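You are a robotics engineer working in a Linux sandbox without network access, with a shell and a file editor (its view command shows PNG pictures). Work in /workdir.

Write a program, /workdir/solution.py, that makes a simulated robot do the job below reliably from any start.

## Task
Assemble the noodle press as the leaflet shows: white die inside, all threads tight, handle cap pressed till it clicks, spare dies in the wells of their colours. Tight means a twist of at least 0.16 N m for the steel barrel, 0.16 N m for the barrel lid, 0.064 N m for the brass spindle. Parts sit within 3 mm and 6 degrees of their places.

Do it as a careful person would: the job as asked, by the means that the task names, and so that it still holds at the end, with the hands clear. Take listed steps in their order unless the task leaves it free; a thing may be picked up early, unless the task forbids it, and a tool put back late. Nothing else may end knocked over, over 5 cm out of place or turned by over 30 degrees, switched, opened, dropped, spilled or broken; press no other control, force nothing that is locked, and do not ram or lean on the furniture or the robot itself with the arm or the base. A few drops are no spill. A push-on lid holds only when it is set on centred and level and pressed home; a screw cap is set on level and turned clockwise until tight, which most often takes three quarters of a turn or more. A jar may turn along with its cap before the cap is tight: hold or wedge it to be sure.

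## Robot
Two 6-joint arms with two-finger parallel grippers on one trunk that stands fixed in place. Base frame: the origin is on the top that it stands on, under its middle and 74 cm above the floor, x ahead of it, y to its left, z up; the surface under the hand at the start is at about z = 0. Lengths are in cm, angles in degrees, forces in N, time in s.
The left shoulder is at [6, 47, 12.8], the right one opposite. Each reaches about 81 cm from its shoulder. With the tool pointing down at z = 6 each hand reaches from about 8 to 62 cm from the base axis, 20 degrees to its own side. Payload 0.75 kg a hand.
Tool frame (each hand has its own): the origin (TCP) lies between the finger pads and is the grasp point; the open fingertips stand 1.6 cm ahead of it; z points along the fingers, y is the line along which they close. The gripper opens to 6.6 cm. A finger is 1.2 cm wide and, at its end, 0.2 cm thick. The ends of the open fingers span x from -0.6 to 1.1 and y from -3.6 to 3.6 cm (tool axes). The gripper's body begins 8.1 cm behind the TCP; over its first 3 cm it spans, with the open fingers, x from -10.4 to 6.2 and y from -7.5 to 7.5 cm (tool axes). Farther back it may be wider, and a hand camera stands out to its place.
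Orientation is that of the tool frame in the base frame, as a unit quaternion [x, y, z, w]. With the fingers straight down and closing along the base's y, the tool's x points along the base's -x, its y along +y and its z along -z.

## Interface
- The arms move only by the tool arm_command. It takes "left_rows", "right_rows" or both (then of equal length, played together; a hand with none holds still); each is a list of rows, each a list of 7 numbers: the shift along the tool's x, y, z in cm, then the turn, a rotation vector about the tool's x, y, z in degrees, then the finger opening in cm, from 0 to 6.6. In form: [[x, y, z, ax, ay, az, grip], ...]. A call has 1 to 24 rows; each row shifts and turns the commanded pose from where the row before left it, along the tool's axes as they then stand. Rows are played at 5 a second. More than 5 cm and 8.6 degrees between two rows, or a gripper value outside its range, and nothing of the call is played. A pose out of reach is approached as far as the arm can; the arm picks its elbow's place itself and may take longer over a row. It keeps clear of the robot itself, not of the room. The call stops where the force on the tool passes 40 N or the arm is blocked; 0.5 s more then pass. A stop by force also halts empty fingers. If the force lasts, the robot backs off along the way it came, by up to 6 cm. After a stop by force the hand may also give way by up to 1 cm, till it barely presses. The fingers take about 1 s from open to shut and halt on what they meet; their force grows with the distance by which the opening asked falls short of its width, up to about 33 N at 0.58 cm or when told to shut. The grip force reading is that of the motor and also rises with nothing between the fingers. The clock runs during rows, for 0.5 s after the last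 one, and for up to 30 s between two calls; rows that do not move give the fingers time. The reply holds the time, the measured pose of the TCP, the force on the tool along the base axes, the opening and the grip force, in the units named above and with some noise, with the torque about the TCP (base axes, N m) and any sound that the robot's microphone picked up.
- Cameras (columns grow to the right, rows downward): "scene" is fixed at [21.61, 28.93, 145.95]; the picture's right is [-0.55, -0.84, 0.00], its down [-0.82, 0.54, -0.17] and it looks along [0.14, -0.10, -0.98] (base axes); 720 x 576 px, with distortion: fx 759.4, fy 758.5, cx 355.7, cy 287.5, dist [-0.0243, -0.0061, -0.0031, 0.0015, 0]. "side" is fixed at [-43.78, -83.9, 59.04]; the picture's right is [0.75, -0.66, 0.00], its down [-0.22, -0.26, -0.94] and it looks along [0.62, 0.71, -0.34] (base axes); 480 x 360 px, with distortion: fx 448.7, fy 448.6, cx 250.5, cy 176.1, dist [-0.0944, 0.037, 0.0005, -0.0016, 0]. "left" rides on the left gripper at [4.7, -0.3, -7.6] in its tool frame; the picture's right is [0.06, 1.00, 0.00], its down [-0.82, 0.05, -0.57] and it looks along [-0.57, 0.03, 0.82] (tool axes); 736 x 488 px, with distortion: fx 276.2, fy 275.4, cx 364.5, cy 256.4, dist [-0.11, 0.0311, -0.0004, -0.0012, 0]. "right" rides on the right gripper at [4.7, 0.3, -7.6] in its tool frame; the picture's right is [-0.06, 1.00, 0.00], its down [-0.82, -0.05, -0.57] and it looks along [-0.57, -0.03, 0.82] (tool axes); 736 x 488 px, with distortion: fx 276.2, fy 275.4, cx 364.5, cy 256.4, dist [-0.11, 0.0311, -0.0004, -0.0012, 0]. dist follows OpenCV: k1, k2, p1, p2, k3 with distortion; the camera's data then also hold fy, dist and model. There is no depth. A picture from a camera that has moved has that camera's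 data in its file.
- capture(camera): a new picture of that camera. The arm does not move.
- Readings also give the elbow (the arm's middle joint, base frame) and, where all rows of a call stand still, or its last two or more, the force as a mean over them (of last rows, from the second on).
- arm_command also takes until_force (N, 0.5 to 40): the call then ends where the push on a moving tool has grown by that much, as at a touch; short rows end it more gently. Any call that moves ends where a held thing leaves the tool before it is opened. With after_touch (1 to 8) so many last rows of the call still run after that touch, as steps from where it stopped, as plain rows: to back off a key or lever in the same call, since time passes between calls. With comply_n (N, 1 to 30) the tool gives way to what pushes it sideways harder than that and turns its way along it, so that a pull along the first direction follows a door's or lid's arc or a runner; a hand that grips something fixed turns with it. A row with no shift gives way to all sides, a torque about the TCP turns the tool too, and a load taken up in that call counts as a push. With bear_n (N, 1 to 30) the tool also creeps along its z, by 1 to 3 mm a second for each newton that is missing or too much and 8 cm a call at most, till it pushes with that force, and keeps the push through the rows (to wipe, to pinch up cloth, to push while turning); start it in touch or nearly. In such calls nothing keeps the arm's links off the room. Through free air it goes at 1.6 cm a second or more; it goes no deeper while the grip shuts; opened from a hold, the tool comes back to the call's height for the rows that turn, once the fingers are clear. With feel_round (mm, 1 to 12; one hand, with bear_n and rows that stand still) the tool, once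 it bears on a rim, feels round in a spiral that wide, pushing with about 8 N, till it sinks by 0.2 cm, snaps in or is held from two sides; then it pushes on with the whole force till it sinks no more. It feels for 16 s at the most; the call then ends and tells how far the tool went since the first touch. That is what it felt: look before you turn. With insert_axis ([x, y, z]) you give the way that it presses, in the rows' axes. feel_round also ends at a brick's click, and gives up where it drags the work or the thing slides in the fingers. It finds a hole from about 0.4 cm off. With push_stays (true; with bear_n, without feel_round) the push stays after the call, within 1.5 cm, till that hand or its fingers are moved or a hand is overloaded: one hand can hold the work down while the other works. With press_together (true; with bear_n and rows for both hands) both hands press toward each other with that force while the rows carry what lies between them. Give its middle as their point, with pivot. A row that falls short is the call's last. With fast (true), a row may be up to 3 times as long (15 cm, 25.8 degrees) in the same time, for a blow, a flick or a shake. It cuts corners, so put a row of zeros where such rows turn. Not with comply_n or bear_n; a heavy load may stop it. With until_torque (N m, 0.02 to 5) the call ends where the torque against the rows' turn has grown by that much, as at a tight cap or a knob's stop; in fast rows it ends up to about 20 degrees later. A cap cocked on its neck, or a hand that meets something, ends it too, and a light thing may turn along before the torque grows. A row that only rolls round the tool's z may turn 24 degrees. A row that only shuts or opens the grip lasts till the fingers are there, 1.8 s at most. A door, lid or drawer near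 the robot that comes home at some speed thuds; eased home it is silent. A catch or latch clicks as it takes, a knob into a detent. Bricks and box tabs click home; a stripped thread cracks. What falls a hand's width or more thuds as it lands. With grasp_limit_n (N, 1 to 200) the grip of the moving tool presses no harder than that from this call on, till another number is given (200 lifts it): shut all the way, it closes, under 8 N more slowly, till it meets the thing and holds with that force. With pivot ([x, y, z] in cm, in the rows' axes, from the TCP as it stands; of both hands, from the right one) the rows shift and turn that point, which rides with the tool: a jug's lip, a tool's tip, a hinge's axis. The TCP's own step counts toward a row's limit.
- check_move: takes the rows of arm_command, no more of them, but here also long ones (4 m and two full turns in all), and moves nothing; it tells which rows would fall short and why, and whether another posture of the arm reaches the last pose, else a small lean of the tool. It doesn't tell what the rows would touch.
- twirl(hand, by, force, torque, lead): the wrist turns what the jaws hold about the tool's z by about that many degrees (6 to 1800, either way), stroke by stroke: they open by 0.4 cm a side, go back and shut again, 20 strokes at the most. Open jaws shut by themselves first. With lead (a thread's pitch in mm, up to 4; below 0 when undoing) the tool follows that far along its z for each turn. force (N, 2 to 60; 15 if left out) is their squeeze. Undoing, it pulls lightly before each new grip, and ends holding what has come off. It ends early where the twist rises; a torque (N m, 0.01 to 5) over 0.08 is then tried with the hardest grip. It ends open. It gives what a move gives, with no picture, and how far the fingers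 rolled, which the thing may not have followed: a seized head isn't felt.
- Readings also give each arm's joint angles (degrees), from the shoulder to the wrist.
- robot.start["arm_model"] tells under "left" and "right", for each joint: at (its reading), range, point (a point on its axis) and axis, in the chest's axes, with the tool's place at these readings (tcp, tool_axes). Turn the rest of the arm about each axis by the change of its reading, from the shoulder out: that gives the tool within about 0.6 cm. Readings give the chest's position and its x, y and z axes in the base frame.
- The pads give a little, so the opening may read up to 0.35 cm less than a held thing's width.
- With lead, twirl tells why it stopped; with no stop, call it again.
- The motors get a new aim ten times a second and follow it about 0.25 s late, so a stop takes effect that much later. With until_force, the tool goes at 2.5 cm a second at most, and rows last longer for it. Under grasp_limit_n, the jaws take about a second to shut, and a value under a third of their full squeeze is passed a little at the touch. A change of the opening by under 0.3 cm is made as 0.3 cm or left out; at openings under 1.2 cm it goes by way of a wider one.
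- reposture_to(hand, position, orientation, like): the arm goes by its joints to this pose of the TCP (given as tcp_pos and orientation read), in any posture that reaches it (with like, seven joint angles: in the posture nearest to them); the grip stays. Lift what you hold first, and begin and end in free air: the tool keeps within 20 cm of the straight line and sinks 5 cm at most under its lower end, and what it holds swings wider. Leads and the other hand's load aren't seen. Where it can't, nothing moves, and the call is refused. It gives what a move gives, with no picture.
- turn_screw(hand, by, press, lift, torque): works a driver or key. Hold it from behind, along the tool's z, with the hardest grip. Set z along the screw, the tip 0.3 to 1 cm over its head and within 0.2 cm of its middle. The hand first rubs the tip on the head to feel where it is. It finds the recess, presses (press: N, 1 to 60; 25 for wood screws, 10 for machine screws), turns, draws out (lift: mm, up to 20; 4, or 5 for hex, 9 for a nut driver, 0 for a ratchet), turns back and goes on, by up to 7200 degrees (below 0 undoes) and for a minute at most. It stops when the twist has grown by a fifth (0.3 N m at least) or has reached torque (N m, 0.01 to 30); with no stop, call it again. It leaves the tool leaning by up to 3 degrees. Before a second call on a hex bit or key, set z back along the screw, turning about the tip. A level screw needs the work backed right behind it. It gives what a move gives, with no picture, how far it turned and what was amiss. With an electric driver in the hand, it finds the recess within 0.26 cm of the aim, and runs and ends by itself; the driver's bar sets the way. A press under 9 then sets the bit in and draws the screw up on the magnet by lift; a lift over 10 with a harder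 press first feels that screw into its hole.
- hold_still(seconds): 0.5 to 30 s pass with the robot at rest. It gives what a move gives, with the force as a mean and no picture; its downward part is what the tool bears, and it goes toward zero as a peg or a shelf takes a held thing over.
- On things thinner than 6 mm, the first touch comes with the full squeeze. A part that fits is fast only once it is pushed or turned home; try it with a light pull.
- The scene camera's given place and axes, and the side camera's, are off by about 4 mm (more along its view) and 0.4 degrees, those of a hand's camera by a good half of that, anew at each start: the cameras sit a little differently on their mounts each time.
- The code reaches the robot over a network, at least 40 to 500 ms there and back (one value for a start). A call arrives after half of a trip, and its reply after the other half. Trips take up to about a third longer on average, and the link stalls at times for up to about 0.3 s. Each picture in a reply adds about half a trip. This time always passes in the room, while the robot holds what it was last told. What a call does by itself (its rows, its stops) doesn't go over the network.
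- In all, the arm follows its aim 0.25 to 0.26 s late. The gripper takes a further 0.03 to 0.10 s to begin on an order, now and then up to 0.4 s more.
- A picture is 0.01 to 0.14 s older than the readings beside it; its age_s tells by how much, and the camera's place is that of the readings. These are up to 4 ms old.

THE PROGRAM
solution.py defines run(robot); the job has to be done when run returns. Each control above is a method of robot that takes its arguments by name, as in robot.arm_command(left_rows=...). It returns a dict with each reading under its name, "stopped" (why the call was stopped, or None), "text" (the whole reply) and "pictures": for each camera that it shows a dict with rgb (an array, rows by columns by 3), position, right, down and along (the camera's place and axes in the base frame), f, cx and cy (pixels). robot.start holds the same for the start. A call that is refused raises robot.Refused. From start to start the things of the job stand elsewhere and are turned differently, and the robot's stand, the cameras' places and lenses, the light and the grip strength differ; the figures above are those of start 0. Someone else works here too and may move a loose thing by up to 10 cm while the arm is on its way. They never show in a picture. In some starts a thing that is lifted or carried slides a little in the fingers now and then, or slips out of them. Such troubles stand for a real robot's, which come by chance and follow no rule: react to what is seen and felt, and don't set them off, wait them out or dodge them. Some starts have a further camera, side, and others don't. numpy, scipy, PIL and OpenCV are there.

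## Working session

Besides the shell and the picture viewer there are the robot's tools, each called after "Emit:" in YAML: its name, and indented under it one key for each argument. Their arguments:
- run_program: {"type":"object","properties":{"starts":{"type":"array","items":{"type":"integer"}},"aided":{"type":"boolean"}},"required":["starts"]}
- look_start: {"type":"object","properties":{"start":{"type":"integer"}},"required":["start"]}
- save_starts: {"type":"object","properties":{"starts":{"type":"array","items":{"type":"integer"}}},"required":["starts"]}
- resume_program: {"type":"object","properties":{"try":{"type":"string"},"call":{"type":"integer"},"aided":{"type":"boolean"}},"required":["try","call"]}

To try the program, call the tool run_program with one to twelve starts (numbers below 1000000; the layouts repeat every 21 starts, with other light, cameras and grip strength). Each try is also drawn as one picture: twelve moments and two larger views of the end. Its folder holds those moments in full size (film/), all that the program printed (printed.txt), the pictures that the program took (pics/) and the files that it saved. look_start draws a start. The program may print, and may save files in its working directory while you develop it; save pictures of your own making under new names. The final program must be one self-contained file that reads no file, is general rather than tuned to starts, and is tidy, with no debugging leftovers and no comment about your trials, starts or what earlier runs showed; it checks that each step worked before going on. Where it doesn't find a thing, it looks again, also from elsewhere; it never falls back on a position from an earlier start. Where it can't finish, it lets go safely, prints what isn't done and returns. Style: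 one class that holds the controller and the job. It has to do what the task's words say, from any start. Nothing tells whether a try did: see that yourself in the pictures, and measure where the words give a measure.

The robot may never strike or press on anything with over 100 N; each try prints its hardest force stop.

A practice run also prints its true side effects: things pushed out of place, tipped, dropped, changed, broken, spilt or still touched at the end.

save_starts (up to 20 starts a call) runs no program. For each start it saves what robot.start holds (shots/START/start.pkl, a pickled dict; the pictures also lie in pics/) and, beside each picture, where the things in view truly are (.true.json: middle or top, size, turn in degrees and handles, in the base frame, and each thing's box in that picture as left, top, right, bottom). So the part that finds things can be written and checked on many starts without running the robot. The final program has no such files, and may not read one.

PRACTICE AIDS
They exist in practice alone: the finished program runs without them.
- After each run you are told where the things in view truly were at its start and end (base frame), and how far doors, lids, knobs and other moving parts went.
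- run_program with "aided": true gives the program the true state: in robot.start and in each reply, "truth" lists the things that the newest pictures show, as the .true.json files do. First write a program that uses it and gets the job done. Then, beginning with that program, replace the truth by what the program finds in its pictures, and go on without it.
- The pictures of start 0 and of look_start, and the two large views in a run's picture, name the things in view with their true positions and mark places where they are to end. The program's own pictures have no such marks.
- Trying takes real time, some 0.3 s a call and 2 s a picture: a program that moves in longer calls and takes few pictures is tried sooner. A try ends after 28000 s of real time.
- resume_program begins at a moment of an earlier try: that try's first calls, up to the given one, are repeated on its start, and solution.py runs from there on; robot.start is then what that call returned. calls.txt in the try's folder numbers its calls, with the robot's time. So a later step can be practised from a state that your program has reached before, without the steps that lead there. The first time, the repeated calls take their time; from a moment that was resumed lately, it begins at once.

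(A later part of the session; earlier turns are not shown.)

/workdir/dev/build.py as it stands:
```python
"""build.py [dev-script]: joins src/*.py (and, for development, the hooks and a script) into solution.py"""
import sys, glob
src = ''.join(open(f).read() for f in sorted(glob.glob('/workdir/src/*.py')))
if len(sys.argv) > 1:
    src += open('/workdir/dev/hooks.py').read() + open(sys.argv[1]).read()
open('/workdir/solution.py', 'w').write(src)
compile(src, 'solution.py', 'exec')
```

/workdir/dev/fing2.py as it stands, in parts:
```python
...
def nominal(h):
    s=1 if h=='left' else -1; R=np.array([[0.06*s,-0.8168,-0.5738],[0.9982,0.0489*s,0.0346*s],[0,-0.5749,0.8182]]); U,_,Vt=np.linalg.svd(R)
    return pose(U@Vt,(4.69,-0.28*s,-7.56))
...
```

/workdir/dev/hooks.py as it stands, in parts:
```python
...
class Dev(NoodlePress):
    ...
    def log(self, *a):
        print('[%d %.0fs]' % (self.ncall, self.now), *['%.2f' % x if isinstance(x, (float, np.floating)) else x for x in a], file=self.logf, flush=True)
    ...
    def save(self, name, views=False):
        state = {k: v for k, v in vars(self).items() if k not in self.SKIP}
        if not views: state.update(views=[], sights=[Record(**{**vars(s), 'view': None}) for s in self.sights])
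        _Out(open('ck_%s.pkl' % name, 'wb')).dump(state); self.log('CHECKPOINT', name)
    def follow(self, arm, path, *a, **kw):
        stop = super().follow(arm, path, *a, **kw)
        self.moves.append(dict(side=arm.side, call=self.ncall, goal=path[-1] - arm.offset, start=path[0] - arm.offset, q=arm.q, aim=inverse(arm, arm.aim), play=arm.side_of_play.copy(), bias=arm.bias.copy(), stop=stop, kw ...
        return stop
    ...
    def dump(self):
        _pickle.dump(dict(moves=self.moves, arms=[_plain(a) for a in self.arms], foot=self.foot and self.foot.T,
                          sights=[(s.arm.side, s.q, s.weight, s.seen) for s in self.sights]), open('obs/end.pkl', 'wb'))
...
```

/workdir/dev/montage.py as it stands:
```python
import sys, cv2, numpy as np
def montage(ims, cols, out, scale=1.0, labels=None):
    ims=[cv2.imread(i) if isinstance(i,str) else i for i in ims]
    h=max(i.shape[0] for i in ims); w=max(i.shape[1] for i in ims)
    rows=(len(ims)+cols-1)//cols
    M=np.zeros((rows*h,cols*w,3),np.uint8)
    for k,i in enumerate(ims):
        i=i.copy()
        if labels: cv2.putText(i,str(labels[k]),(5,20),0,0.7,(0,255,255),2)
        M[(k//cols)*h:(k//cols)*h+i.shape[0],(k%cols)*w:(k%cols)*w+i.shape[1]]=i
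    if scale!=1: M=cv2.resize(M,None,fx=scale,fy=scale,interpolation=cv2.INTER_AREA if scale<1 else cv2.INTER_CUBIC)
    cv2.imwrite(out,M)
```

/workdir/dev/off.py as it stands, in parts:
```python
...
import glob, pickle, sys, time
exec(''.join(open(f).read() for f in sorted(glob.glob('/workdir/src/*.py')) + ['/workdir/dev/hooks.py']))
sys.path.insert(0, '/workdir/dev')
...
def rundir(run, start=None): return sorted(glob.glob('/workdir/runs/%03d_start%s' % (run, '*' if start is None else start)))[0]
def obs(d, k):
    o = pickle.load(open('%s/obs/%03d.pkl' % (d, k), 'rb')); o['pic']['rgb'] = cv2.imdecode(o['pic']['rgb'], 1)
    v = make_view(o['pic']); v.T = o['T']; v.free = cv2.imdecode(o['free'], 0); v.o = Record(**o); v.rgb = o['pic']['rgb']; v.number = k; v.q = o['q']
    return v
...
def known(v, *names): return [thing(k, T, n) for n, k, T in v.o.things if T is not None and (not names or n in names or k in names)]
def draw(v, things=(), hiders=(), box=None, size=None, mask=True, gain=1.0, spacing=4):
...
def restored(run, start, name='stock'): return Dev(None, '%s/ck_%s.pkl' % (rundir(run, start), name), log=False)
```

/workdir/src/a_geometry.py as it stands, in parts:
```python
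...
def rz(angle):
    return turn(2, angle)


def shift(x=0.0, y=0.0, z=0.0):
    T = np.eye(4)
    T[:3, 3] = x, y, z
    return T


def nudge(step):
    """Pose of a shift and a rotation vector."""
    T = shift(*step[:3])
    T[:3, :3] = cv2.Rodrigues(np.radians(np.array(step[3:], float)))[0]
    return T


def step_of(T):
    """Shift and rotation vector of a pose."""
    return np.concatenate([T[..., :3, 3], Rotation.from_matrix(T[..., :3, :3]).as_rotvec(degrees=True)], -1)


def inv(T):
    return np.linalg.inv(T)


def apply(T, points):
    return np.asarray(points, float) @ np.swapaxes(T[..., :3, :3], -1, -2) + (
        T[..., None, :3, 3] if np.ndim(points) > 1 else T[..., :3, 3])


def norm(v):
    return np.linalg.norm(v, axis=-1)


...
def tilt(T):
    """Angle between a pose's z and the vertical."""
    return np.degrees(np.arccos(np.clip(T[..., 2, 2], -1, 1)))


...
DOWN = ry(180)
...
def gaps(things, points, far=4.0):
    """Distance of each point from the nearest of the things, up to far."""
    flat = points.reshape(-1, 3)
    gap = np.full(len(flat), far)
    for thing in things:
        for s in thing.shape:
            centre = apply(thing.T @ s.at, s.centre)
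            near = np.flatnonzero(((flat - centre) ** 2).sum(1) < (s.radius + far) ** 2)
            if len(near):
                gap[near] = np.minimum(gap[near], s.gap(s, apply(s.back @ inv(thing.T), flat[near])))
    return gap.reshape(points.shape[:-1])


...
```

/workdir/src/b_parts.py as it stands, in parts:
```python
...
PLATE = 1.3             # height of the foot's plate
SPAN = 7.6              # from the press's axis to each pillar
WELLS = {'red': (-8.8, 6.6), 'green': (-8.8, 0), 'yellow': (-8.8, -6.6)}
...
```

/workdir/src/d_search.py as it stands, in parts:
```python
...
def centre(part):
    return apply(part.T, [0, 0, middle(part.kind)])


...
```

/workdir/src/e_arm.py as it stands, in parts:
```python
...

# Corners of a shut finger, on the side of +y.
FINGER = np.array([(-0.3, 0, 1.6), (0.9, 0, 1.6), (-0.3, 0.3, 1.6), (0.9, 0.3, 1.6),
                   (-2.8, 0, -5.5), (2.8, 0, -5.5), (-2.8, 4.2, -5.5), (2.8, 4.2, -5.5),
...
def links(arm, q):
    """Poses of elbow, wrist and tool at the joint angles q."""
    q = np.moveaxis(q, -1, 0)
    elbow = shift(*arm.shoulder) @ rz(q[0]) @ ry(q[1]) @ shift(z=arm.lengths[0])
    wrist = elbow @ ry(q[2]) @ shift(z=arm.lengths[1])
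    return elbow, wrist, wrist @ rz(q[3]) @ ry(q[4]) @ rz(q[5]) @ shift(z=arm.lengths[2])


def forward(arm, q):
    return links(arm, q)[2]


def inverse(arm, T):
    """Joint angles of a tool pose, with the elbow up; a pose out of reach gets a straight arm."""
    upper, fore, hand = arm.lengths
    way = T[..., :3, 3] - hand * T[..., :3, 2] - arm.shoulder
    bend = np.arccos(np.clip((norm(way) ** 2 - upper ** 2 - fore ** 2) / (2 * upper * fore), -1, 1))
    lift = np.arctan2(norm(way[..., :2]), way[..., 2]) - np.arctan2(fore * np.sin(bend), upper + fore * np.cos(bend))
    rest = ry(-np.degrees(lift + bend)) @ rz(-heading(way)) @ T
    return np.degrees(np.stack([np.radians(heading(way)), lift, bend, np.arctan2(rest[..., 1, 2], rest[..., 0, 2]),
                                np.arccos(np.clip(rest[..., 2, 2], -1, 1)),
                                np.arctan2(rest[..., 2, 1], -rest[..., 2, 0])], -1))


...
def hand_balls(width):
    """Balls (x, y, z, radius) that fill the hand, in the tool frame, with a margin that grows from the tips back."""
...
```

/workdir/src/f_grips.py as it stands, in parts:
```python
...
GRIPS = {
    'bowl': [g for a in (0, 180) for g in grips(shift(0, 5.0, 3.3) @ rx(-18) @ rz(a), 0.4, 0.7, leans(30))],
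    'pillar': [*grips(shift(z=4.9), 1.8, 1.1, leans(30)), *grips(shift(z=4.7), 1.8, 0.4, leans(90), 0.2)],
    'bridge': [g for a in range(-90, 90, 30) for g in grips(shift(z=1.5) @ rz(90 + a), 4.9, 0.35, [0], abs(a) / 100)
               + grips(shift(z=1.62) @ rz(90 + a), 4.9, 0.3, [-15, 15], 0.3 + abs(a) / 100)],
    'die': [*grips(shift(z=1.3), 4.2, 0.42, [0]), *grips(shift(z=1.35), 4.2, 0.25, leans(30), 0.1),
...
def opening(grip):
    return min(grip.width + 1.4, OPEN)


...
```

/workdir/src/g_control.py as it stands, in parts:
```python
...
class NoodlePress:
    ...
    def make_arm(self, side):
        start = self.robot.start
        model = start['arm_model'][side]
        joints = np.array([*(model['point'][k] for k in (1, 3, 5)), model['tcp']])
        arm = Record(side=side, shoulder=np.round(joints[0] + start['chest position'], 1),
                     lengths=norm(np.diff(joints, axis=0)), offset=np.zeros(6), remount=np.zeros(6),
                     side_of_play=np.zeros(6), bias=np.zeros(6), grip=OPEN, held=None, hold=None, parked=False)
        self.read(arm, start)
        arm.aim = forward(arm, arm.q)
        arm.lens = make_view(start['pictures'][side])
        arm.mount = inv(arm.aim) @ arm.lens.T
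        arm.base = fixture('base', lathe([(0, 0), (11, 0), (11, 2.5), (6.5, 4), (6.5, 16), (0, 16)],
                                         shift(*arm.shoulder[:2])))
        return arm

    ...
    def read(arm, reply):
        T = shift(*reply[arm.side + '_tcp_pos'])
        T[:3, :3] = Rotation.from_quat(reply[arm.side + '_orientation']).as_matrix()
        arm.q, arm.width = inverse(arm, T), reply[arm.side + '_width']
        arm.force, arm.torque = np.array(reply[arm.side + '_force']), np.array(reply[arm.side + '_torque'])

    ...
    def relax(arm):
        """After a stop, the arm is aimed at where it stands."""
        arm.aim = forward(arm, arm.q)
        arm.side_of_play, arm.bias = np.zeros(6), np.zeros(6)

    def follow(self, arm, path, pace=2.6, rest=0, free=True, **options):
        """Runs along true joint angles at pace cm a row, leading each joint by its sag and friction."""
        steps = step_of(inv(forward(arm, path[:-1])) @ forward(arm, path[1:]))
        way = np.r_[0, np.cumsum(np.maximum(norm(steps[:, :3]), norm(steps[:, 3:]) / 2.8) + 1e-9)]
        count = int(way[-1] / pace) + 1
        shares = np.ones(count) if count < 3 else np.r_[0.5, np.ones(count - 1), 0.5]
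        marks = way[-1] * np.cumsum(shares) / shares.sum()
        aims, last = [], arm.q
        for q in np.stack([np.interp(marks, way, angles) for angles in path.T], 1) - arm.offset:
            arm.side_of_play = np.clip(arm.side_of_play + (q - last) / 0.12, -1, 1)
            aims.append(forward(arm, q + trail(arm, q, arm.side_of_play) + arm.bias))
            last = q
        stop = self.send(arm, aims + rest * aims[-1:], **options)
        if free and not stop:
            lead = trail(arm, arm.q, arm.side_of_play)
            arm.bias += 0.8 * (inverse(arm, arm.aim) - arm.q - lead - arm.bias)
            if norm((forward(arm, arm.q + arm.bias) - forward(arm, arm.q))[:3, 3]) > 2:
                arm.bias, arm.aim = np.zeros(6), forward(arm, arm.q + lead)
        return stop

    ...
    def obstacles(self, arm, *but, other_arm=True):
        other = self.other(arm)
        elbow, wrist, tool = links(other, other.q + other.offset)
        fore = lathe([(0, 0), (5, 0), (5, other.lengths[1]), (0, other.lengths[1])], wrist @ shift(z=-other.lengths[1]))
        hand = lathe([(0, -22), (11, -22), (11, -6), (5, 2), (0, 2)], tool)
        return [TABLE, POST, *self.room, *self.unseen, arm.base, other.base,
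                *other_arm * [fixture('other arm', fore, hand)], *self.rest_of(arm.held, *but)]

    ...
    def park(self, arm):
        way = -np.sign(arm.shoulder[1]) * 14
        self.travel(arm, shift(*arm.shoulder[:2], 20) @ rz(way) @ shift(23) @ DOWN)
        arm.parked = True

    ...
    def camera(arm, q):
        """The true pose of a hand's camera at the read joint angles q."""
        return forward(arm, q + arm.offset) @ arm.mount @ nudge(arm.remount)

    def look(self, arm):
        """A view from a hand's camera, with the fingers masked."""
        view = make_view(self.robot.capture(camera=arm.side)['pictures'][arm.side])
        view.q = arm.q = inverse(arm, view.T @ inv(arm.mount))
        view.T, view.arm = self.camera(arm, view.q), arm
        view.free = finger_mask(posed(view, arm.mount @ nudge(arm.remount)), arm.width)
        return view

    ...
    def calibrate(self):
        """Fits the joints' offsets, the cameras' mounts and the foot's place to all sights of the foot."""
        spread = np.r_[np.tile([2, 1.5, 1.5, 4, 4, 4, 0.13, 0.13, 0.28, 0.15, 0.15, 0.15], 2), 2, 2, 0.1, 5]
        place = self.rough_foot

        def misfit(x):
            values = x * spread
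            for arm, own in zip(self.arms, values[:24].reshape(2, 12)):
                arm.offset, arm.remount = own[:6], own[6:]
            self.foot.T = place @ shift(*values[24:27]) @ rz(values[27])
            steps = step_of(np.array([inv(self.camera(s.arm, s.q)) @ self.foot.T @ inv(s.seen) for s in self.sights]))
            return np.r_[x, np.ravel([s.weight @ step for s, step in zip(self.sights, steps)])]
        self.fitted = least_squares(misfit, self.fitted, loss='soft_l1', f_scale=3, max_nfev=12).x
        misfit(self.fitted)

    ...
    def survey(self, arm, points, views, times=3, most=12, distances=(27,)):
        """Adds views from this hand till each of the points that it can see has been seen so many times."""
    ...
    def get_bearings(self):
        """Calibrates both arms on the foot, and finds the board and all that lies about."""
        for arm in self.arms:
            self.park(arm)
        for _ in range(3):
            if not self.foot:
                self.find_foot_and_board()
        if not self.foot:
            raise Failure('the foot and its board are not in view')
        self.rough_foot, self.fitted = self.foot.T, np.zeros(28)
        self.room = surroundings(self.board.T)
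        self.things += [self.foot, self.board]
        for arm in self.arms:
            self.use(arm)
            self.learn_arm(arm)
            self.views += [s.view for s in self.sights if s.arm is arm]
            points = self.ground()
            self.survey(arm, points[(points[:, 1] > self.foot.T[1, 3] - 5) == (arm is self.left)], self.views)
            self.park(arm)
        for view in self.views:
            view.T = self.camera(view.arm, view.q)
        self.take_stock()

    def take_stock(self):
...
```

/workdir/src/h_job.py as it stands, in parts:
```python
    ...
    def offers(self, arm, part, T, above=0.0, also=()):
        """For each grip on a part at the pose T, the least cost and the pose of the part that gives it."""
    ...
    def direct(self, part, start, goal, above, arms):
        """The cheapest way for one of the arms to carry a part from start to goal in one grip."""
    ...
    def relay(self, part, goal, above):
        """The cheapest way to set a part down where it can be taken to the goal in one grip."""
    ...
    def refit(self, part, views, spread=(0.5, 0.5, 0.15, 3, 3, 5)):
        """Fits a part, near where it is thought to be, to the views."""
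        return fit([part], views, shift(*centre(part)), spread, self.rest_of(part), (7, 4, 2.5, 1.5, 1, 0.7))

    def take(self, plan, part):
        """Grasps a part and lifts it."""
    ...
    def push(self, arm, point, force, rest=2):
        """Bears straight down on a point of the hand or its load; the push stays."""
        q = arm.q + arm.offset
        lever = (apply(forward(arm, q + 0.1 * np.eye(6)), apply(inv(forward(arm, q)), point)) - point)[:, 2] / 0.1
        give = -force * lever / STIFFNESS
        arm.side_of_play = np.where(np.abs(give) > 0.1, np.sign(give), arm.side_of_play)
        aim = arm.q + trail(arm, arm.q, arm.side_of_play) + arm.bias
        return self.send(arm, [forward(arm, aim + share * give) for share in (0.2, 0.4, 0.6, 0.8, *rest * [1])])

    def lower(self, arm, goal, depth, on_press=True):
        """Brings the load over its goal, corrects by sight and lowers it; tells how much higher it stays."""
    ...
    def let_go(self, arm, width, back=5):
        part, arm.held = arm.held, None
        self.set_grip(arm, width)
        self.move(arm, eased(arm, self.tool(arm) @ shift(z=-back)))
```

View /workdir/out/m.png

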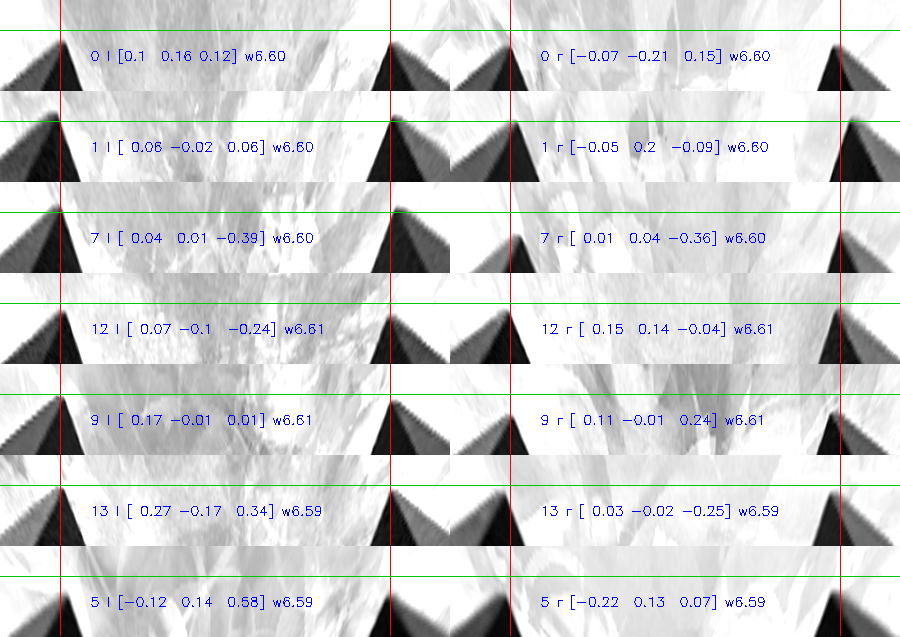

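```bash
cd /workdir && python3 - <<'E'
p='/workdir/src/e_arm.py'; s=open(p).read()
s=s.replace("elbow = shift(*arm.shoulder) @ rz(q[0])","elbow = arm.root @ rz(q[0])")
s=s.replace('''    way = T[..., :3, 3] - hand * T[..., :3, 2] - arm.shoulder
    bend''','''    T = inv(arm.root) @ T
    way = T[..., :3, 3] - hand * T[..., :3, 2]
    bend''')
open(p,'w').write(s)
p='/workdir/src/g_control.py'; s=open(p).read()
s=s.replace('''        self.read(arm, start)
        arm.aim = forward(arm, arm.q)
''','''        arm.root = shift(*arm.shoulder)
        arm.nominal = Record(root=arm.root, lengths=arm.lengths)
        self.read(arm, start)
        self.relax(arm)
''')
s=s.replace("arm.q, arm.width = inverse(arm, T), reply","arm.q, arm.width = inverse(arm.nominal, T), reply")
s=s.replace('''        arm.aim = forward(arm, arm.q)
        arm.side_of_play, arm.bias''','''        arm.aim = forward(arm.nominal, arm.q)
        arm.side_of_play, arm.bias''')
s=s.replace("aims.append(forward(arm, q + trail","aims.append(forward(arm.nominal, q + trail")
s=s.replace("(inverse(arm, arm.aim) - arm.q - lead","(inverse(arm.nominal, arm.aim) - arm.q - lead")
s=s.replace("np.zeros(6), forward(arm, arm.q + lead)","np.zeros(6), forward(arm.nominal, arm.q + lead)")
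s=s.replace("inverse(arm, view.T @ inv(arm.mount))","inverse(arm.nominal, view.T @ inv(arm.mount))")
s=s.replace('''        """Fits the joints' offsets, the cameras' mounts and the foot's place to all sights of the foot."""
        spread = np.r_[np.tile([2, 1.5, 1.5, 4, 4, 4, 0.13, 0.13, 0.28, 0.15, 0.15, 0.15], 2), 2, 2, 0.1, 5]
        place = self.rough_foot

        def misfit(x):
            values = x * spread
            for arm, own in zip(self.arms, values[:24].reshape(2, 12)):
                arm.offset, arm.remount = own[:6], own[6:]
            self.foot.T = place @ shift(*values[24:27]) @ rz(values[27])
''','''        """Fits the joints' offsets, the cameras' mounts, the arms' bases and the foot's place to the sights of it."""
        spread = np.r_[2, 2, 5, np.tile(np.ravel(DOUBTS), 2)]

        def misfit(x):
            values = x * spread
            self.foot.T = self.rough_foot @ shift(*values[:2]) @ rz(values[2])
            for arm, (offset, remount, root) in zip(self.arms, values[3:].reshape(2, 3, 6)):
                arm.offset, arm.remount, arm.root = offset, remount, arm.nominal.root @ nudge(root)
''').replace("np.zeros(28)","np.zeros(39)")
open(p,'w').write(s)
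p='/workdir/src/e_arm.py'; s=open(p).read()
s=s.replace('''
# Corners of a shut''','''
# How far an arm's joints, its camera's mount and its base may be off what is read.
DOUBTS = (2, 1.5, 1.5, 4, 4, 4), (0.13, 0.13, 0.28, 0.2, 0.2, 0.2), (0.25, 0.25, 0.2, 0.4, 0.4, 0.01)

# Corners of a shut''')
open(p,'w').write(s)
p='/workdir/src/h_job.py'; s=open(p).read()
s=s.replace("[forward(arm, aim + share","[forward(arm.nominal, aim + share")
open(p,'w').write(s)
p='/workdir/dev/hooks.py'; s=open(p).read()
s=s.replace("aim=inverse(arm, arm.aim)","aim=inverse(arm.nominal, arm.aim)")
open(p,'w').write(s)
E
cat > dev/upgrade.py <<'E'
from off import *; from truth import things as truth
for s in (9,13,5):
    d=restored(10,s)
    for a in d.arms: a.root=shift(*a.shoulder); a.nominal=Record(root=a.root,lengths=a.lengths)
    d.fitted=np.zeros(39); t=time.time(); d.calibrate(); d.calibrate(); print(time.time()-t)
    for v in d.views: v.T=d.camera(v.arm,v.q)
    d.things=[d.foot,d.board]; d.rough_foot=d.foot.T; d.take_stock()
    F=d.foot.T@inv(shift(42,3.8 if s==5 else 8.8,1.2)); out=[]
    for p in d.parts:
        if p.T is None or p.kind=='holder': continue
        c=apply(inv(F),centre(p)); near=min([x for x in truth(s) if x['name'].split()[-1]==p.kind],key=lambda x:norm(c[:2]-x['centre'][:2]))
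        out.append('%s %.2f %s'%(p.name,p.score,(c-near['centre']).round(1)))
    print(s,'; '.join(out))
    import os; os.chdir(rundir(10,s)); d.save('stock2',True)
E
python3 dev/upgrade.py
```

```text
0.9083847999572754
9 bowl 0.75 [0.1 0.1 0.1]; bridge 0.81 [ 0.1 -0.  -0.1]; barrel 0.77 [ 0.   0.  -0.1]; lid 0.79 [ 0.  -0.  -0.2]; white die 0.84 [ 0. -0. -0.]; red die 0.79 [ 0.   0.  -0.1]; green die 0.78 [ 0.1 -0.  -0. ]; yellow die 0.81 [ 0. -0.  0.]; piston 0.74 [ 0.  0. -0.]; handle 0.74 [ 0.1 -0.  -0. ]; cap 0.79 [ 0.  -0.  -0.1]; spindle 0.54 [-0.  0. -0.]; pillar 0.66 [ 0.1  0.  -0.1]; pillar 0.66 [ 0.   0.  -0.1]
[90 197s] CHECKPOINT stock2
0.8594379425048828
13 bowl 0.64 [-0.   0.   0.1]; bridge 0.73 [ 0.1 -0.   0.1]; barrel 0.77 [0.1 0.  0.1]; lid 0.76 [ 0.1  0.  -0.1]; white die 0.82 [ 0.1  0.  -0. ]; red die 0.77 [ 0.1 -0.  -0.1]; green die 0.78 [ 0.  -0.  -0.1]; yellow die 0.80 [ 0.  -0.1 -0. ]; piston 0.75 [ 0.  -0.   0.1]; handle 0.72 [ 0.  -0.1 -0. ]; cap 0.72 [-0.  -0.  -0.2]; spindle 0.47 [-0.  -0.  -0.1]; pillar 0.58 [ 0.  -0.  -0.4]; pillar 0.51 [ 0.1  0.1 -0. ]
[90 205s] CHECKPOINT stock2
0.8431413173675537
5 bowl 0.68 [ 0.1 -0.1  0.1]; bridge 0.73 [ 0.1 -0.1 -0. ]; barrel 0.76 [ 0.1 -0.  -0.2]; lid 0.65 [0.1 0.1 0. ]; white die 0.81 [ 0.  -0.1  0. ]; red die 0.73 [ 0.1 -0.1 -0. ]; green die 0.77 [-0.  -0.  -0.1]; yellow die 0.72 [ 0. -0. -0.]; piston 0.68 [ 0.  -0.  -0.1]; handle 0.60 [ 0.2 -0.  -0. ]; cap 0.58 [ 0.2 -0.   0.1]; spindle 0.47 [ 0.2 -0.   0.1]; pillar 0.61 [ 0.1 -0.1 -0.2]; pillar 0.57 [ 0.   0.  -0.1]
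[83 169s] CHECKPOINT stock2
```

```bash
cd /workdir && cat >> src/h_job.py <<'E'

    # ------------------------------------------------------------ the job

    def steps(self):
        """The parts in the leaflet's order, each with its place on the foot and how deep it goes in."""
        named = {p.name: p for p in self.parts}
        pillars = [p for p in self.parts if p.kind == 'pillar']
        return [(named['bowl'], shift(z=PLATE), 0.5),
                (pillars[0], shift(0, -SPAN, 1.57), 1.13), (pillars[1], shift(0, SPAN, 1.57), 1.13),
                (named['bridge'], shift(z=7.34) @ rz(90), 1.13),
                (named['white die'], shift(z=8.35), 0.75),
                (named['barrel'], shift(z=8.37), 1.6),
                (named['piston'], shift(z=10.8), 3.4),
                (named['lid'], shift(z=13.3), 0.9),
                (named['spindle'], shift(z=14), 1.6),
                (named['handle'], shift(z=17.8) @ rz(90), 2),
                (named['cap'], shift(z=19), 0.8),
                *((named[tint + ' die'], shift(*xy, PLATE + 0.08), 0.5) for tint, xy in WELLS.items())]
E
cat > dev/t_plan.py <<'E'
from off import *
def show(p): return 'none' if not np.isfinite(p.cost) else '%s c%.2f g%d lean %d->%d at %s'%(p.arm.side,p.cost,[g is p.grip for g in GRIPS[p.kind]].index(True),tilt(p.start@p.grip.T@DOWN),tilt(p.goal@p.grip.T@DOWN),p.goal[:3,3].round(0))
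for s in map(int,sys.argv[3:]):
    d=restored(int(sys.argv[1]),s,sys.argv[2]); print('start',s)
    for part,place,depth in d.steps():
        goal=d.foot.T@place; t=time.time(); out=part.name
        p=d.direct(part,part.T,goal,depth+1.2,d.arms); p.kind=part.kind; out+=' direct '+show(p)
        if p.cost>2.5:
            p=d.relay(part,goal,depth+1.2); p.kind=part.kind; out+=' | relay '+show(p)
            if np.isfinite(p.cost):
                p=d.direct(part,p.goal,goal,depth+1.2,d.arms); p.kind=part.kind; out+=' | '+show(p)
        print(out,'%.1fs'%(time.time()-t)); part.T=goal
E
python3 dev/t_plan.py 10 stock2 9 13 5
```

```text
start 9
bowl direct left c0.17 g7 lean 16->17 at [42.  9.  3.] 0.3s
pillar direct left c0.18 g1 lean 14->15 at [42.  1.  3.] 0.4s
pillar direct left c0.00 g2 lean 0->0 at [42. 17.  3.] 0.6s
bridge direct left c0.00 g9 lean 0->0 at [42.  9.  9.] 0.1s
white die direct none | relay none 0.6s
barrel direct left c0.00 g3 lean 0->0 at [42.  9. 10.] 0.2s
piston direct none | relay none 0.6s
lid direct none | relay none 0.7s
spindle direct none | relay none 1.1s
handle direct none | relay none 0.1s
cap direct none | relay none 0.3s
red die direct none | relay none 1.2s
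green die direct none | relay none 1.4s
yellow die direct none | relay none 1.4s
start 13
bowl direct left c0.16 g7 lean 15->17 at [42.  9.  3.] 0.3s
pillar direct left c0.16 g1 lean 11->14 at [42.  2.  3.] 0.5s
pillar direct left c0.00 g2 lean 2->0 at [42. 17.  3.] 0.6s
bridge direct left c0.00 g9 lean 0->0 at [42.  9.  9.] 0.1s
white die direct none | relay none 0.7s
barrel direct left c0.13 g3 lean 21->0 at [42.  9. 10.] 0.2s
piston direct none | relay none 0.5s
lid direct none | relay none 0.5s
spindle direct none | relay none 0.9s
handle direct none | relay none 0.1s
cap direct none | relay none 0.5s
red die direct none | relay none 1.0s
green die direct none | relay none 1.5s
yellow die direct none | relay none 1.3s
start 5
bowl direct left c0.17 g2 lean 17->17 at [42.  3.  3.] 0.3s
pillar direct left c0.74 g0 lean 29->29 at [42. -4.  3.] 0.5s
pillar direct left c0.00 g2 lean 0->0 at [42. 11.  3.] 0.5s
bridge direct left c0.48 g10 lean 14->15 at [42.  3.  9.] 0.1s
white die direct none | relay none 0.6s
barrel direct left c0.18 g2 lean 14->14 at [42.  3. 10.] 0.2s
piston direct none | relay none 0.5s
lid direct none | relay none 0.4s
spindle direct none | relay none 0.7s
handle direct none | relay none 0.0s
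cap direct none | relay none 0.3s
red die direct none | relay none 1.2s
green die direct none | relay none 1.8s
yellow die direct none | relay none 1.5s
```

```bash
cd /workdir && cat > /tmp/dbg.py <<'E'
import sys; sys.path.insert(0,'/workdir/dev')
from off import *
d=restored(10,9,'stock2'); arm=d.left
for part,place,depth in d.steps():
    goal=d.foot.T@place
    if part.name in ('white die','piston','lid','cap','red die'):
      for T in (part.T,goal):
        print(part.name,d.offers(arm,part,T,1)[0])
        g=GRIPS[part.kind][0]; tool=T@g.T; B=hand_balls(opening(g)); P=apply(tool,B[:,:3])
        for o in d.obstacles(arm,part,other_arm=False):
            r=gaps([o],P,7)-B[:,3]
            if r.min()<0.1: print('   ',o.name,r.min().round(2),B[r.argmin()])
    part.T=goal
E
python3 /tmp/dbg.py
```

```text
white die [ inf 0.85  inf  inf  inf 0.33  inf  inf  inf  inf  inf  inf  inf]
    base -1.9 [-2.2 -4.2 -9.4  1.9]
    board -0.29 [0.28 3.09 1.1  0.29]
white die [inf inf inf inf inf inf inf inf inf inf inf inf inf]
    bridge -0.29 [-0.19  3.09  1.1   0.29]
piston [0.37 0.09 0.   0.09 0.37 1.11 0.52 0.24 0.15 0.24 0.52 0.99]
piston [inf inf inf inf inf inf inf inf inf inf inf inf]
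    barrel -0.74 [ 0.74  2.07 -0.3   0.74]
lid [ inf  inf  inf  inf  inf  inf  inf  inf 0.3  0.44 0.44]
    board -0.29 [-0.19  3.59  1.1   0.29]
lid [inf inf inf inf inf inf inf inf inf inf inf]
    barrel -0.1 [0.3 3.4 1.5 0.1]
cap [inf inf inf inf inf inf inf inf]
    board -0.29 [-0.19  1.99  1.1   0.29]
cap [inf inf inf inf inf inf inf inf]
    handle -0.29 [-0.19  1.99  1.1   0.29]
red die [ inf  inf  inf 0.05 0.16  inf  inf  inf  inf  inf  inf  inf  inf]
    board -0.1 [-0.24  2.9   1.5   0.1 ]
red die [inf inf inf inf inf inf inf inf inf inf inf inf inf]
    foot -0.1 [-0.24  2.9   1.5   0.1 ]
```

```bash
cd /workdir && sed -i 's/gap = np.full(len(flat), far)/gap = np.full(len(flat), float(far))/' src/a_geometry.py && python3 dev/t_plan.py 10 stock2 9 13 5
```

```text
start 9
bowl direct left c0.17 g7 lean 16->17 at [42.  9.  3.] 0.3s
pillar direct left c0.18 g1 lean 14->14 at [42.  1.  3.] 0.4s
pillar direct left c0.00 g2 lean 0->0 at [42. 17.  3.] 0.5s
bridge direct left c0.00 g9 lean 0->0 at [42.  9.  9.] 0.1s
white die direct left c0.81 g5 lean 15->29 at [42.  9. 10.] 0.3s
barrel direct left c0.00 g3 lean 0->0 at [42.  9. 10.] 0.2s
piston direct left c0.43 g2 lean 0->0 at [42.  9. 12.] 0.3s
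lid direct left c0.12 g4 lean 0->0 at [42.  9. 15.] 0.5s
spindle direct right c2.04 g14 lean 39->49 at [42.  9. 15.] 0.5s
handle direct none | relay right c0.52 g3 lean 0->0 at [24. -6.  1.] | left c0.37 g4 lean 14->15 at [42.  9. 19.] 0.7s
cap direct right c2.17 g1 lean 45->44 at [42.  9. 20.] 0.2s
red die direct left c0.00 g0 lean 0->0 at [33. 16.  3.] 0.7s
green die direct right c0.38 g2 lean 14->14 at [33.  9.  3.] 0.8s
yellow die direct right c0.29 g4 lean 14->14 at [33.  2.  3.] 0.7s
start 13
bowl direct left c0.16 g7 lean 15->17 at [42.  9.  3.] 0.3s
pillar direct left c0.16 g1 lean 11->14 at [42.  2.  3.] 0.4s
pillar direct left c0.00 g2 lean 2->0 at [42. 17.  3.] 0.5s
bridge direct left c0.00 g9 lean 0->0 at [42.  9.  9.] 0.1s
white die direct left c0.31 g4 lean 14->14 at [42.  9. 10.] 0.4s
barrel direct left c0.13 g3 lean 21->0 at [42.  9. 10.] 0.2s
piston direct left c0.72 g2 lean 18->0 at [42.  9. 12.] 0.3s
lid direct right c2.23 g1 lean 45->44 at [42.  9. 15.] 0.3s
spindle direct right c2.40 g15 lean 27->59 at [42.  9. 15.] 0.4s
handle direct left c1.41 g5 lean 29->29 at [42.  9. 19.] 0.0s
cap direct left c0.39 g5 lean 13->15 at [42.  9. 20.] 0.4s
red die direct right c0.94 g1 lean 29->29 at [33. 16.  3.] 0.6s
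green die direct left c0.29 g4 lean 14->14 at [33.  9.  3.] 1.0s
yellow die direct right c0.00 g0 lean 0->0 at [33.  3.  3.] 0.8s
start 5
bowl direct left c0.17 g2 lean 17->17 at [42.  3.  3.] 0.3s
pillar direct left c0.66 g1 lean 14->14 at [42. -4.  3.] 0.5s
pillar direct left c0.00 g2 lean 0->0 at [42. 11.  3.] 0.6s
bridge direct left c0.48 g10 lean 14->15 at [42.  3.  9.] 0.1s
white die direct left c0.68 g4 lean 27->14 at [42.  3. 10.] 0.4s
barrel direct left c0.18 g2 lean 14->14 at [42.  3. 10.] 0.2s
piston direct none | relay none 0.5s
lid direct right c0.90 g6 lean 29->30 at [42.  3. 15.] 0.3s
spindle direct right c3.08 g3 lean 36->60 at [42.  3. 15.] | relay right c3.29 g16 lean 23->20 at [ 41. -23.   2.] | right c1.65 g13 lean 50->40 at [42.  3. 15.] 28.3s
handle direct none | relay right c1.16 g3 lean 0->0 at [10. 10.  0.] | left c1.02 g5 lean 29->29 at [42.  3. 19.] 0.7s
cap direct right c0.98 g2 lean 31->30 at [42.  3. 20.] 0.2s
red die direct left c0.30 g2 lean 16->15 at [33. 10.  3.] 0.8s
green die direct right c0.27 g4 lean 13->15 at [33.  3.  3.] 1.0s
yellow die direct right c0.00 g0 lean 1->0 at [33. -3.  3.] 0.9s
```

```bash
cd /workdir
cat > dev/x2.py <<'E'
def run(robot):
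    d = Dev(robot, '/workdir/runs/010_start9/ck_stock2.pkl'); d.tag = 'job'
    try:
        for k, (part, place, depth) in enumerate(d.steps()[:5]):
            d.log('=====', part.name)
            goal = d.foot.T @ place
            plan = d.direct(part, part.T, goal, depth + 1.2, d.arms); arm = plan.arm
            d.take(plan, part)
            goal = d.lower(arm, plan.goal, depth)
            for f in ((6,) if part.kind == 'bowl' else (6, 14, 24)):
                d.push(arm, centre(part), f); d.log('push', f, step_of(inv(goal) @ part.T), arm.force, arm.width)
            d.push(arm, centre(part), -3); d.log('push', 0, step_of(inv(goal) @ part.T), arm.force)
            d.let_go(arm, opening(plan.grip))
            part.T = goal; v = d.look(arm); f = d.refit(part, [v], (.3, .3, .4, 3, 3, 3)); d.log('after', f.score, f.count, f.step)
            part.placed = True; part.T = plan.goal; d.save('s%d' % k)
        d.park(d.left)
    except Exception: d.log(_tb.format_exc()); print('FAILED')
    finally:
        d.dump(); print('real %.0f robot %.0f calls %d' % (_time.time() - d.t0, d.now, d.ncall))
E
python3 dev/build.py dev/x2.py
```

```text
(no output)
```

Emit:
resume_program:
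  try: "010_start9"
  call: 90

```text
start 9: the program ran to its end; ended at 369 s after 105 calls; force stops 0; side effects: none; picture: runs/011_start9/film.png
truly, at the start (base frame, cm): noodle bowl middle [40.6, 27.3, 3.3], turned 174.0 degrees; steel pillar middle [31.5, 24.8, 4.7], turned -90.0 degrees; steel pillar middle [48.5, 40.6, 4.7], turned -15.0 degrees; press bridge middle [36.7, 44.1, 2.1], turned 52.0 degrees; white noodle die middle [16.8, 36.2, 1.7], turned 122.0 degrees; red noodle die middle [23.0, 10.3, 2.0], turned -58.0 degrees; green noodle die middle [30.6, -15.8, 2.0], turned 24.0 degrees; yellow noodle die middle [49.8, -7.0, 2.0], turned -173.0 degrees; orange piston middle [25.9, 31.3, 3.1], turned -89.0 degrees; cross handle middle [26.3, -23.0, 1.8], turned -167.0 degrees; steel barrel middle [19.5, 23.0, 4.1], turned 172.0 degrees; barrel lid middle [22.5, 2.7, 2.4], turned 83.0 degrees; brass spindle middle [34.5, -5.2, 2.5], turned -7.0 degrees; handle cap middle [36.6, -24.0, 2.0], turned -180.0 degrees; pastry board middle [34.5, 8.8, 1.7], turned -90.0 degrees; press foot middle [39.1, 8.8, 2.6], turned -90.0 degrees
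truly, at the end (base frame, cm): noodle bowl middle [40.6, 8.5, 6.1], turned 108.0 degrees; steel pillar middle [42.0, 16.4, 6.2], turned -34.0 degrees; steel pillar middle [38.2, 0.4, 3.5], turned -138.0 degrees; press bridge middle [36.0, 6.0, 5.9], turned 118.0 degrees; white noodle die middle [35.1, 5.7, 4.6], turned 24.0 degrees; red noodle die middle [23.0, 10.3, 2.0], turned -58.0 degrees; green noodle die middle [30.6, -15.8, 2.0], turned 24.0 degrees; yellow noodle die middle [49.8, -7.0, 2.0], turned -173.0 degrees; orange piston middle [25.9, 31.3, 3.1], turned -89.0 degrees; cross handle middle [26.3, -23.0, 1.8], turned -167.0 degrees; steel barrel middle [19.5, 23.0, 4.1], turned 172.0 degrees; barrel lid middle [22.5, 2.7, 2.4], turned 83.0 degrees; brass spindle middle [34.5, -4.9, 2.5], turned 73.0 degrees; handle cap middle [36.6, -24.0, 2.0], turned -180.0 degrees; yellow t-shirt middle [31.6, -41.2, 1.2], its own corners (two of the hem, then the upper outer ends) [[19.1, -34.1, 0.2], [20.4, -33.8, 1.2], [29.2, -42.2, 1.6], [29.7, -43.8, 0.5]], the middle of its top edge [21.8, -48.3, 0.9], 25% lying open; noodle press leaflet middle [61.9, 38.8, 13.3], turned -90.0 degrees
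real 365 robot 369 calls 195
```

```bash
cd /workdir && grep -v "arm_command {} None" runs/011_start9/log.txt | cut -c1-200
```

```text
[90 197s] ===== bowl
[92 201s] view 38
[92 201s] take bowl 0.79 223 [-0.08 -0.29  0.16  1.01  0.74 -0.03]
[94 205s] at [ 0.03  0.02 -0.06 -0.01  0.2  -0.19]
[95 206s] width 0.29 0.40 [ 0.01 -0.03  0.04  0.12  0.11 -0.2 ]
[96 208s] width 0.27
[98 212s] view 39
[98 212s] load 0.76 175 [-0.2  -0.07  0.21 -0.83  1.4   1.23]
[98 212s] press 0.71 388 [-0.01  0.    0.   -0.11 -0.08  0.01]
[105 219s] over [-0.06  0.02  1.04 -0.12 -0.02  0.02] [-2.7  4.  -2.8]
[106 219s] view 40
[107 221s] down [-0.16  0.19  0.18  0.21  0.55 -0.1 ] [-2.5 -1.4  9.5]
[108 223s] push 6 [-0.13  0.6  -0.23  2.34  1.19  0.88] [ 4.5 -0.2 11.8] 0.38
[109 225s] push 0 [-0.36  0.11  0.34  1.37  2.02  1.07] [-3.5  3.9 -1.3]
[112 228s] view 41
[112 228s] after 0.75 233 [-0.11 -0.1   0.38  0.34  0.46 -0.  ]
[112 228s] CHECKPOINT s0
[112 228s] ===== pillar
[114 233s] view 42
[114 233s] take pillar 0.79 97 [ 0.02 -0.05 -0.03 -1.78  0.13  0.  ]
[118 239s] at [ 0.02 -0.   -0.02  0.03 -0.24 -0.32]
[119 240s] width 1.67 1.80 [ 0.01 -0.01  0.08  0.11 -0.33 -0.33]
[120 242s] width 1.67
[122 248s] view 43
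[122 248s] load 0.73 93 [-0.02  0.05 -0.05  0.09 -0.47  0.12]
[122 248s] press 0.62 254 [ 0.15 -0.07  0.1   0.72  0.17 -0.96]
[125 252s] over [-0.01  0.02  1.78  0.04 -0.04 -0.12] [-1.2  1.9 -1.2]
[126 252s] view 44
[127 254s] down [ 0.03  0.02 -0.04  0.05 -0.25  0.35] [0.  0.5 6.7]
[128 256s] push 6 [-0.11  0.02 -0.08 -0.2  -0.08  0.83] [ 1.7 -0.3 10.1] 1.67
[129 258s] push 14 [-0.3  -0.01 -0.12 -0.44  0.08  1.16] [ 7.  -7.8 18.6] 1.67
[130 260s] push 24 [-1.13 -0.04 -0.63 -0.78  1.72  1.71] [ 5.8 -3.7 19.3] 1.69
[131 262s] push 0 [-0.87 -0.03 -0.23 -0.73  1.14  2.09] [-0.9  3.3 -3.9]
[134 265s] view 45
[134 265s] after 0.16 96 [-0.13 -0.14  0.16 -0.31  1.83  0.02]
[134 265s] CHECKPOINT s1
[134 265s] ===== pillar
[136 269s] view 46
[136 269s] take pillar 0.68 98 [-0.13  0.07 -0.01  1.68  2.55 -0.15]
[138 272s] at [-0.03 -0.   -0.1   0.05  0.04  0.1 ]
[139 274s] width 1.69 1.80 [-0.07 -0.1  -0.06  0.21 -0.28  0.1 ]
[140 276s] width 1.69
[142 279s] view 47
[142 279s] load 0.55 74 [ 0.   -0.03 -0.1   1.2  -3.67 -0.  ]
[142 279s] press 0.71 418 [ 0.06 -0.01  0.29 -0.65 -0.55  0.23]
[143 281s] over [-0.02 -0.06  1.53 -0.04 -0.13 -0.01] [ 0.6 -1.6 -0.6]
[144 281s] view 48
[145 283s] down [-0.    0.07 -0.    0.14  0.18 -0.2 ] [ 0.4 -0.7  0.3]
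[146 285s] push 6 [ 0.02  0.11 -0.27  0.18  0.02 -0.21] [ 0.  -2.3  4.9] 1.69
[147 287s] push 14 [ 0.01  0.07 -0.32 -0.21 -0.14 -0.72] [-0.5 -4.8 17.4] 1.67
[148 288s] push 24 [ 0.16  0.11 -0.57 -0.46 -0.93 -1.39] [ 4.6 -8.8 20.8] 1.69
[149 290s] push 0 [ 0.11 -0.01 -0.25 -0.63 -0.55 -1.48] [ 0.2  0.6 -2.5]
[152 294s] view 49
[152 294s] after 0.77 99 [ 0.03  0.03 -0.25  0.65  0.3   0.  ]
[152 294s] CHECKPOINT s2
[152 294s] ===== bridge
[154 298s] view 50
[154 298s] take bridge 0.80 638 [-0.01  0.03  0.07  0.4   0.3   0.12]
[156 302s] at [-0.04 -0.1  -0.09 -0.04 -0.2  -0.07]
[157 303s] width 4.99 4.90 [-0.01 -0.14  0.04  0.03  0.02  0.29]
[158 305s] width 4.99
[160 311s] view 51
[160 311s] load 0.73 696 [-0.04 -0.07  0.04 -0.07 -0.08  0.06]
[160 311s] press 0.62 525 [ 0.    0.01 -0.01  0.18 -0.22 -0.02]
[167 319s] over [-0.04 -0.01  1.32 -0.08  0.16 -0.02] [-0.5  0.3 -3.6]
[168 319s] view 52
[169 321s] down [-0.01 -0.02  0.03  0.13 -0.19 -0.06] [ 4.8 -3.2 -0.9]
[170 323s] push 6 [-0.03 -0.09 -0.31  0.02 -0.08 -0.18] [ 0.8 -0.6  3.5] 4.99
[171 325s] push 14 [ 0.01 -0.2  -0.63  0.14  0.03 -0.76] [ 2.6 -4.1 12.1] 4.99
[172 327s] arm_command {} stopped in row 4 (left hand): the held thing left the tool; the commanded pose is now the measured one | stopped in row 4 (left hand): the held thing left the tool; the comma
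[172 327s] push 24 [-0.76 -0.1  -1.11 -0.41  0.97 -0.31] [-3.8  7.8  1.2] 0.40
[173 328s] push 0 [-0.73  0.03 -0.64  0.27  0.83 -0.07] [-1.7  5.3 -2.1]
[176 332s] view 53
[176 332s] after 0.45 578 [-0.22 -0.76 -0.17  8.85 -5.04 -2.  ]
[176 332s] CHECKPOINT s3
[176 332s] ===== white die
[178 337s] view 54
[178 337s] take white die 0.77 129 [-0.06  0.03 -0.    1.72  2.34  2.98]
[180 341s] at [-0.1  -0.03  0.03 -0.01 -0.32 -0.3 ]
[181 342s] width 4.03 4.20 [-0.1  -0.03  0.07  0.12 -0.34 -0.32]
[182 344s] width 4.03
[184 349s] view 55
[184 349s] load 0.69 120 [-0.01  0.02  0.05  0.48 -1.89  0.39]
[184 349s] press 0.60 617 [ 0.04 -0.06  0.14  0.15 -0.39 -0.49]
[185 352s] over [ 0.02 -0.    1.34  0.16  0.12  0.43] [ 1.1 -0.4  1.4]
[186 352s] view 56
[187 354s] down [ 0.01  0.05 -0.08  0.27  0.06 -0.01] [ 0.1 -0.2  0.2]
[188 356s] push 6 [ 0.77  0.03 -0.59  0.26 -2.26  0.21] [ 0.2  0.  14.8] 4.03
[189 357s] push 14 [ 3.32 -0.12 -1.49  0.72 -8.92  1.37] [ 0.7 -2.2 21. ] 4.01
[190 359s] push 24 [  7.76  -1.26  -5.48  -2.59 -19.77   3.42] [ 0.3 -2.5  4.4] 4.01
[191 361s] push 0 [  7.56  -0.87  -4.96  -1.95 -18.8    2.87] [ 0.6 -1.2 -1.5]
[194 364s] view 57
[194 364s] after 0.13 8 [-0.03 -0.06 -0.04  0.14 -0.08  0.  ]
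[194 364s] CHECKPOINT s4
```

View /workdir/runs/011_start9/film.png

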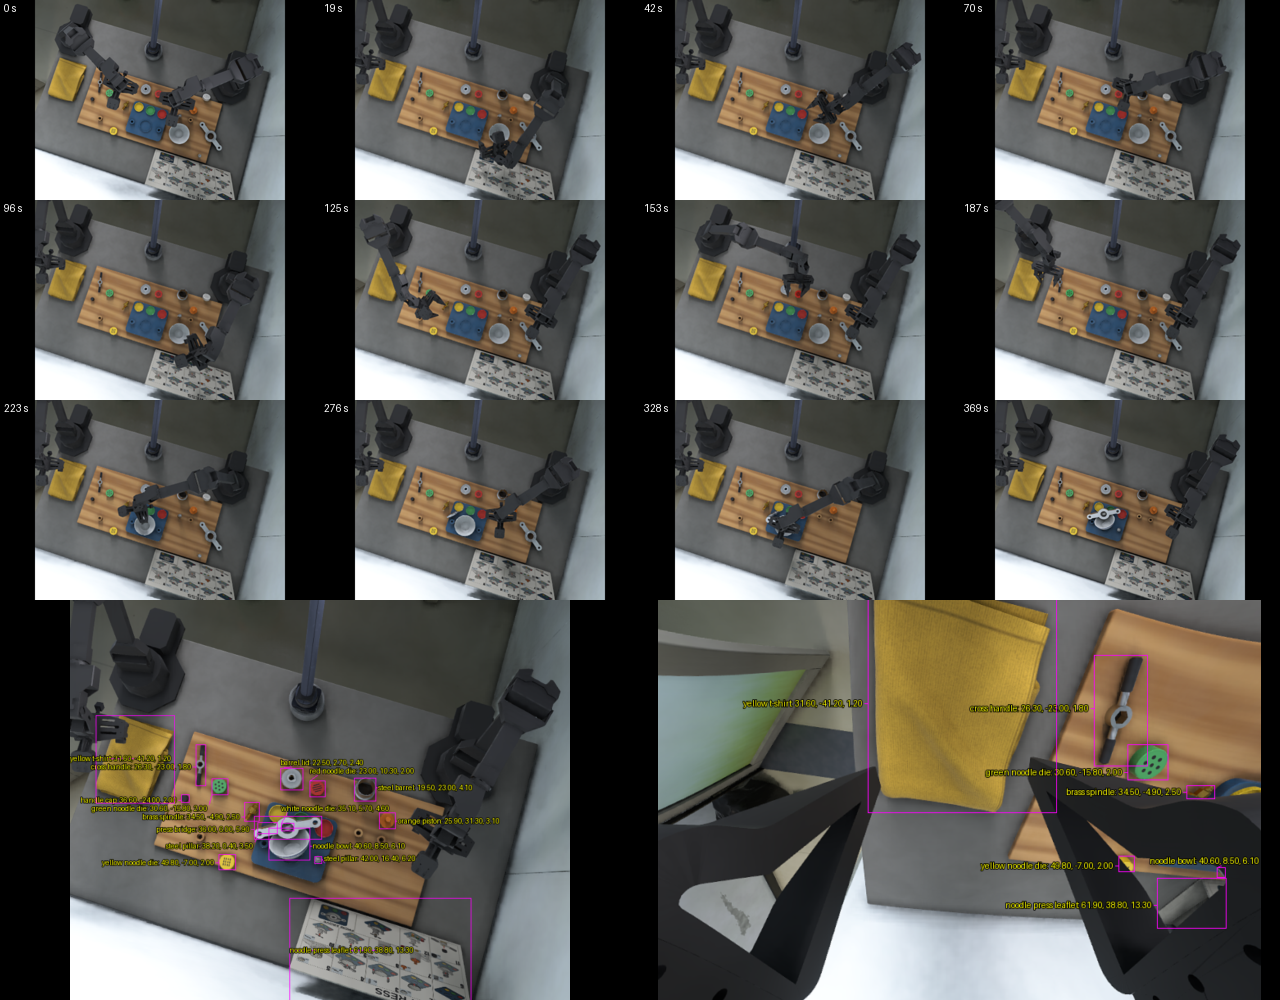

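```bash
cd /workdir && cat > dev/show.py <<'E'
"""show.py RUN START [-s size] [-b u,v,half] [-n] views... : crops of logged views with the model overlay"""
from off import *
import argparse
p=argparse.ArgumentParser(); p.add_argument('run',type=int); p.add_argument('start'); p.add_argument('views',type=int,nargs='+'); p.add_argument('-s',type=int,default=400); p.add_argument('-b',default='368,170,170'); p.add_argument('-n',action='store_true'); p.add_argument('-c',type=int,default=3); p.add_argument('-g',type=float,default=1.2)
a=p.parse_args(); d=rundir(a.run,a.start); tiles=[]
for k in a.views:
    v=obs(d,k); T=[] if a.n else [t for t in known(v) if t.kind!='board' and norm(t.T[:3,3]-v.T[:3,3])<30]
    img=draw(v,T,box=tuple(map(float,a.b.split(','))),size=a.s,mask=False,gain=a.g,spacing=5); cv2.putText(img,str(k),(4,16),0,.6,(0,0,255),2); tiles.append(img)
while len(tiles)%a.c: tiles.append(0*tiles[0])
cv2.imwrite('/workdir/out/m.png',np.vstack([np.hstack(tiles[i:i+a.c]) for i in range(0,len(tiles),a.c)]))
E
python3 dev/show.py 11 9 40 41 43 44 45 47 48 49 52 -s 420
```

```text
(no output)
```

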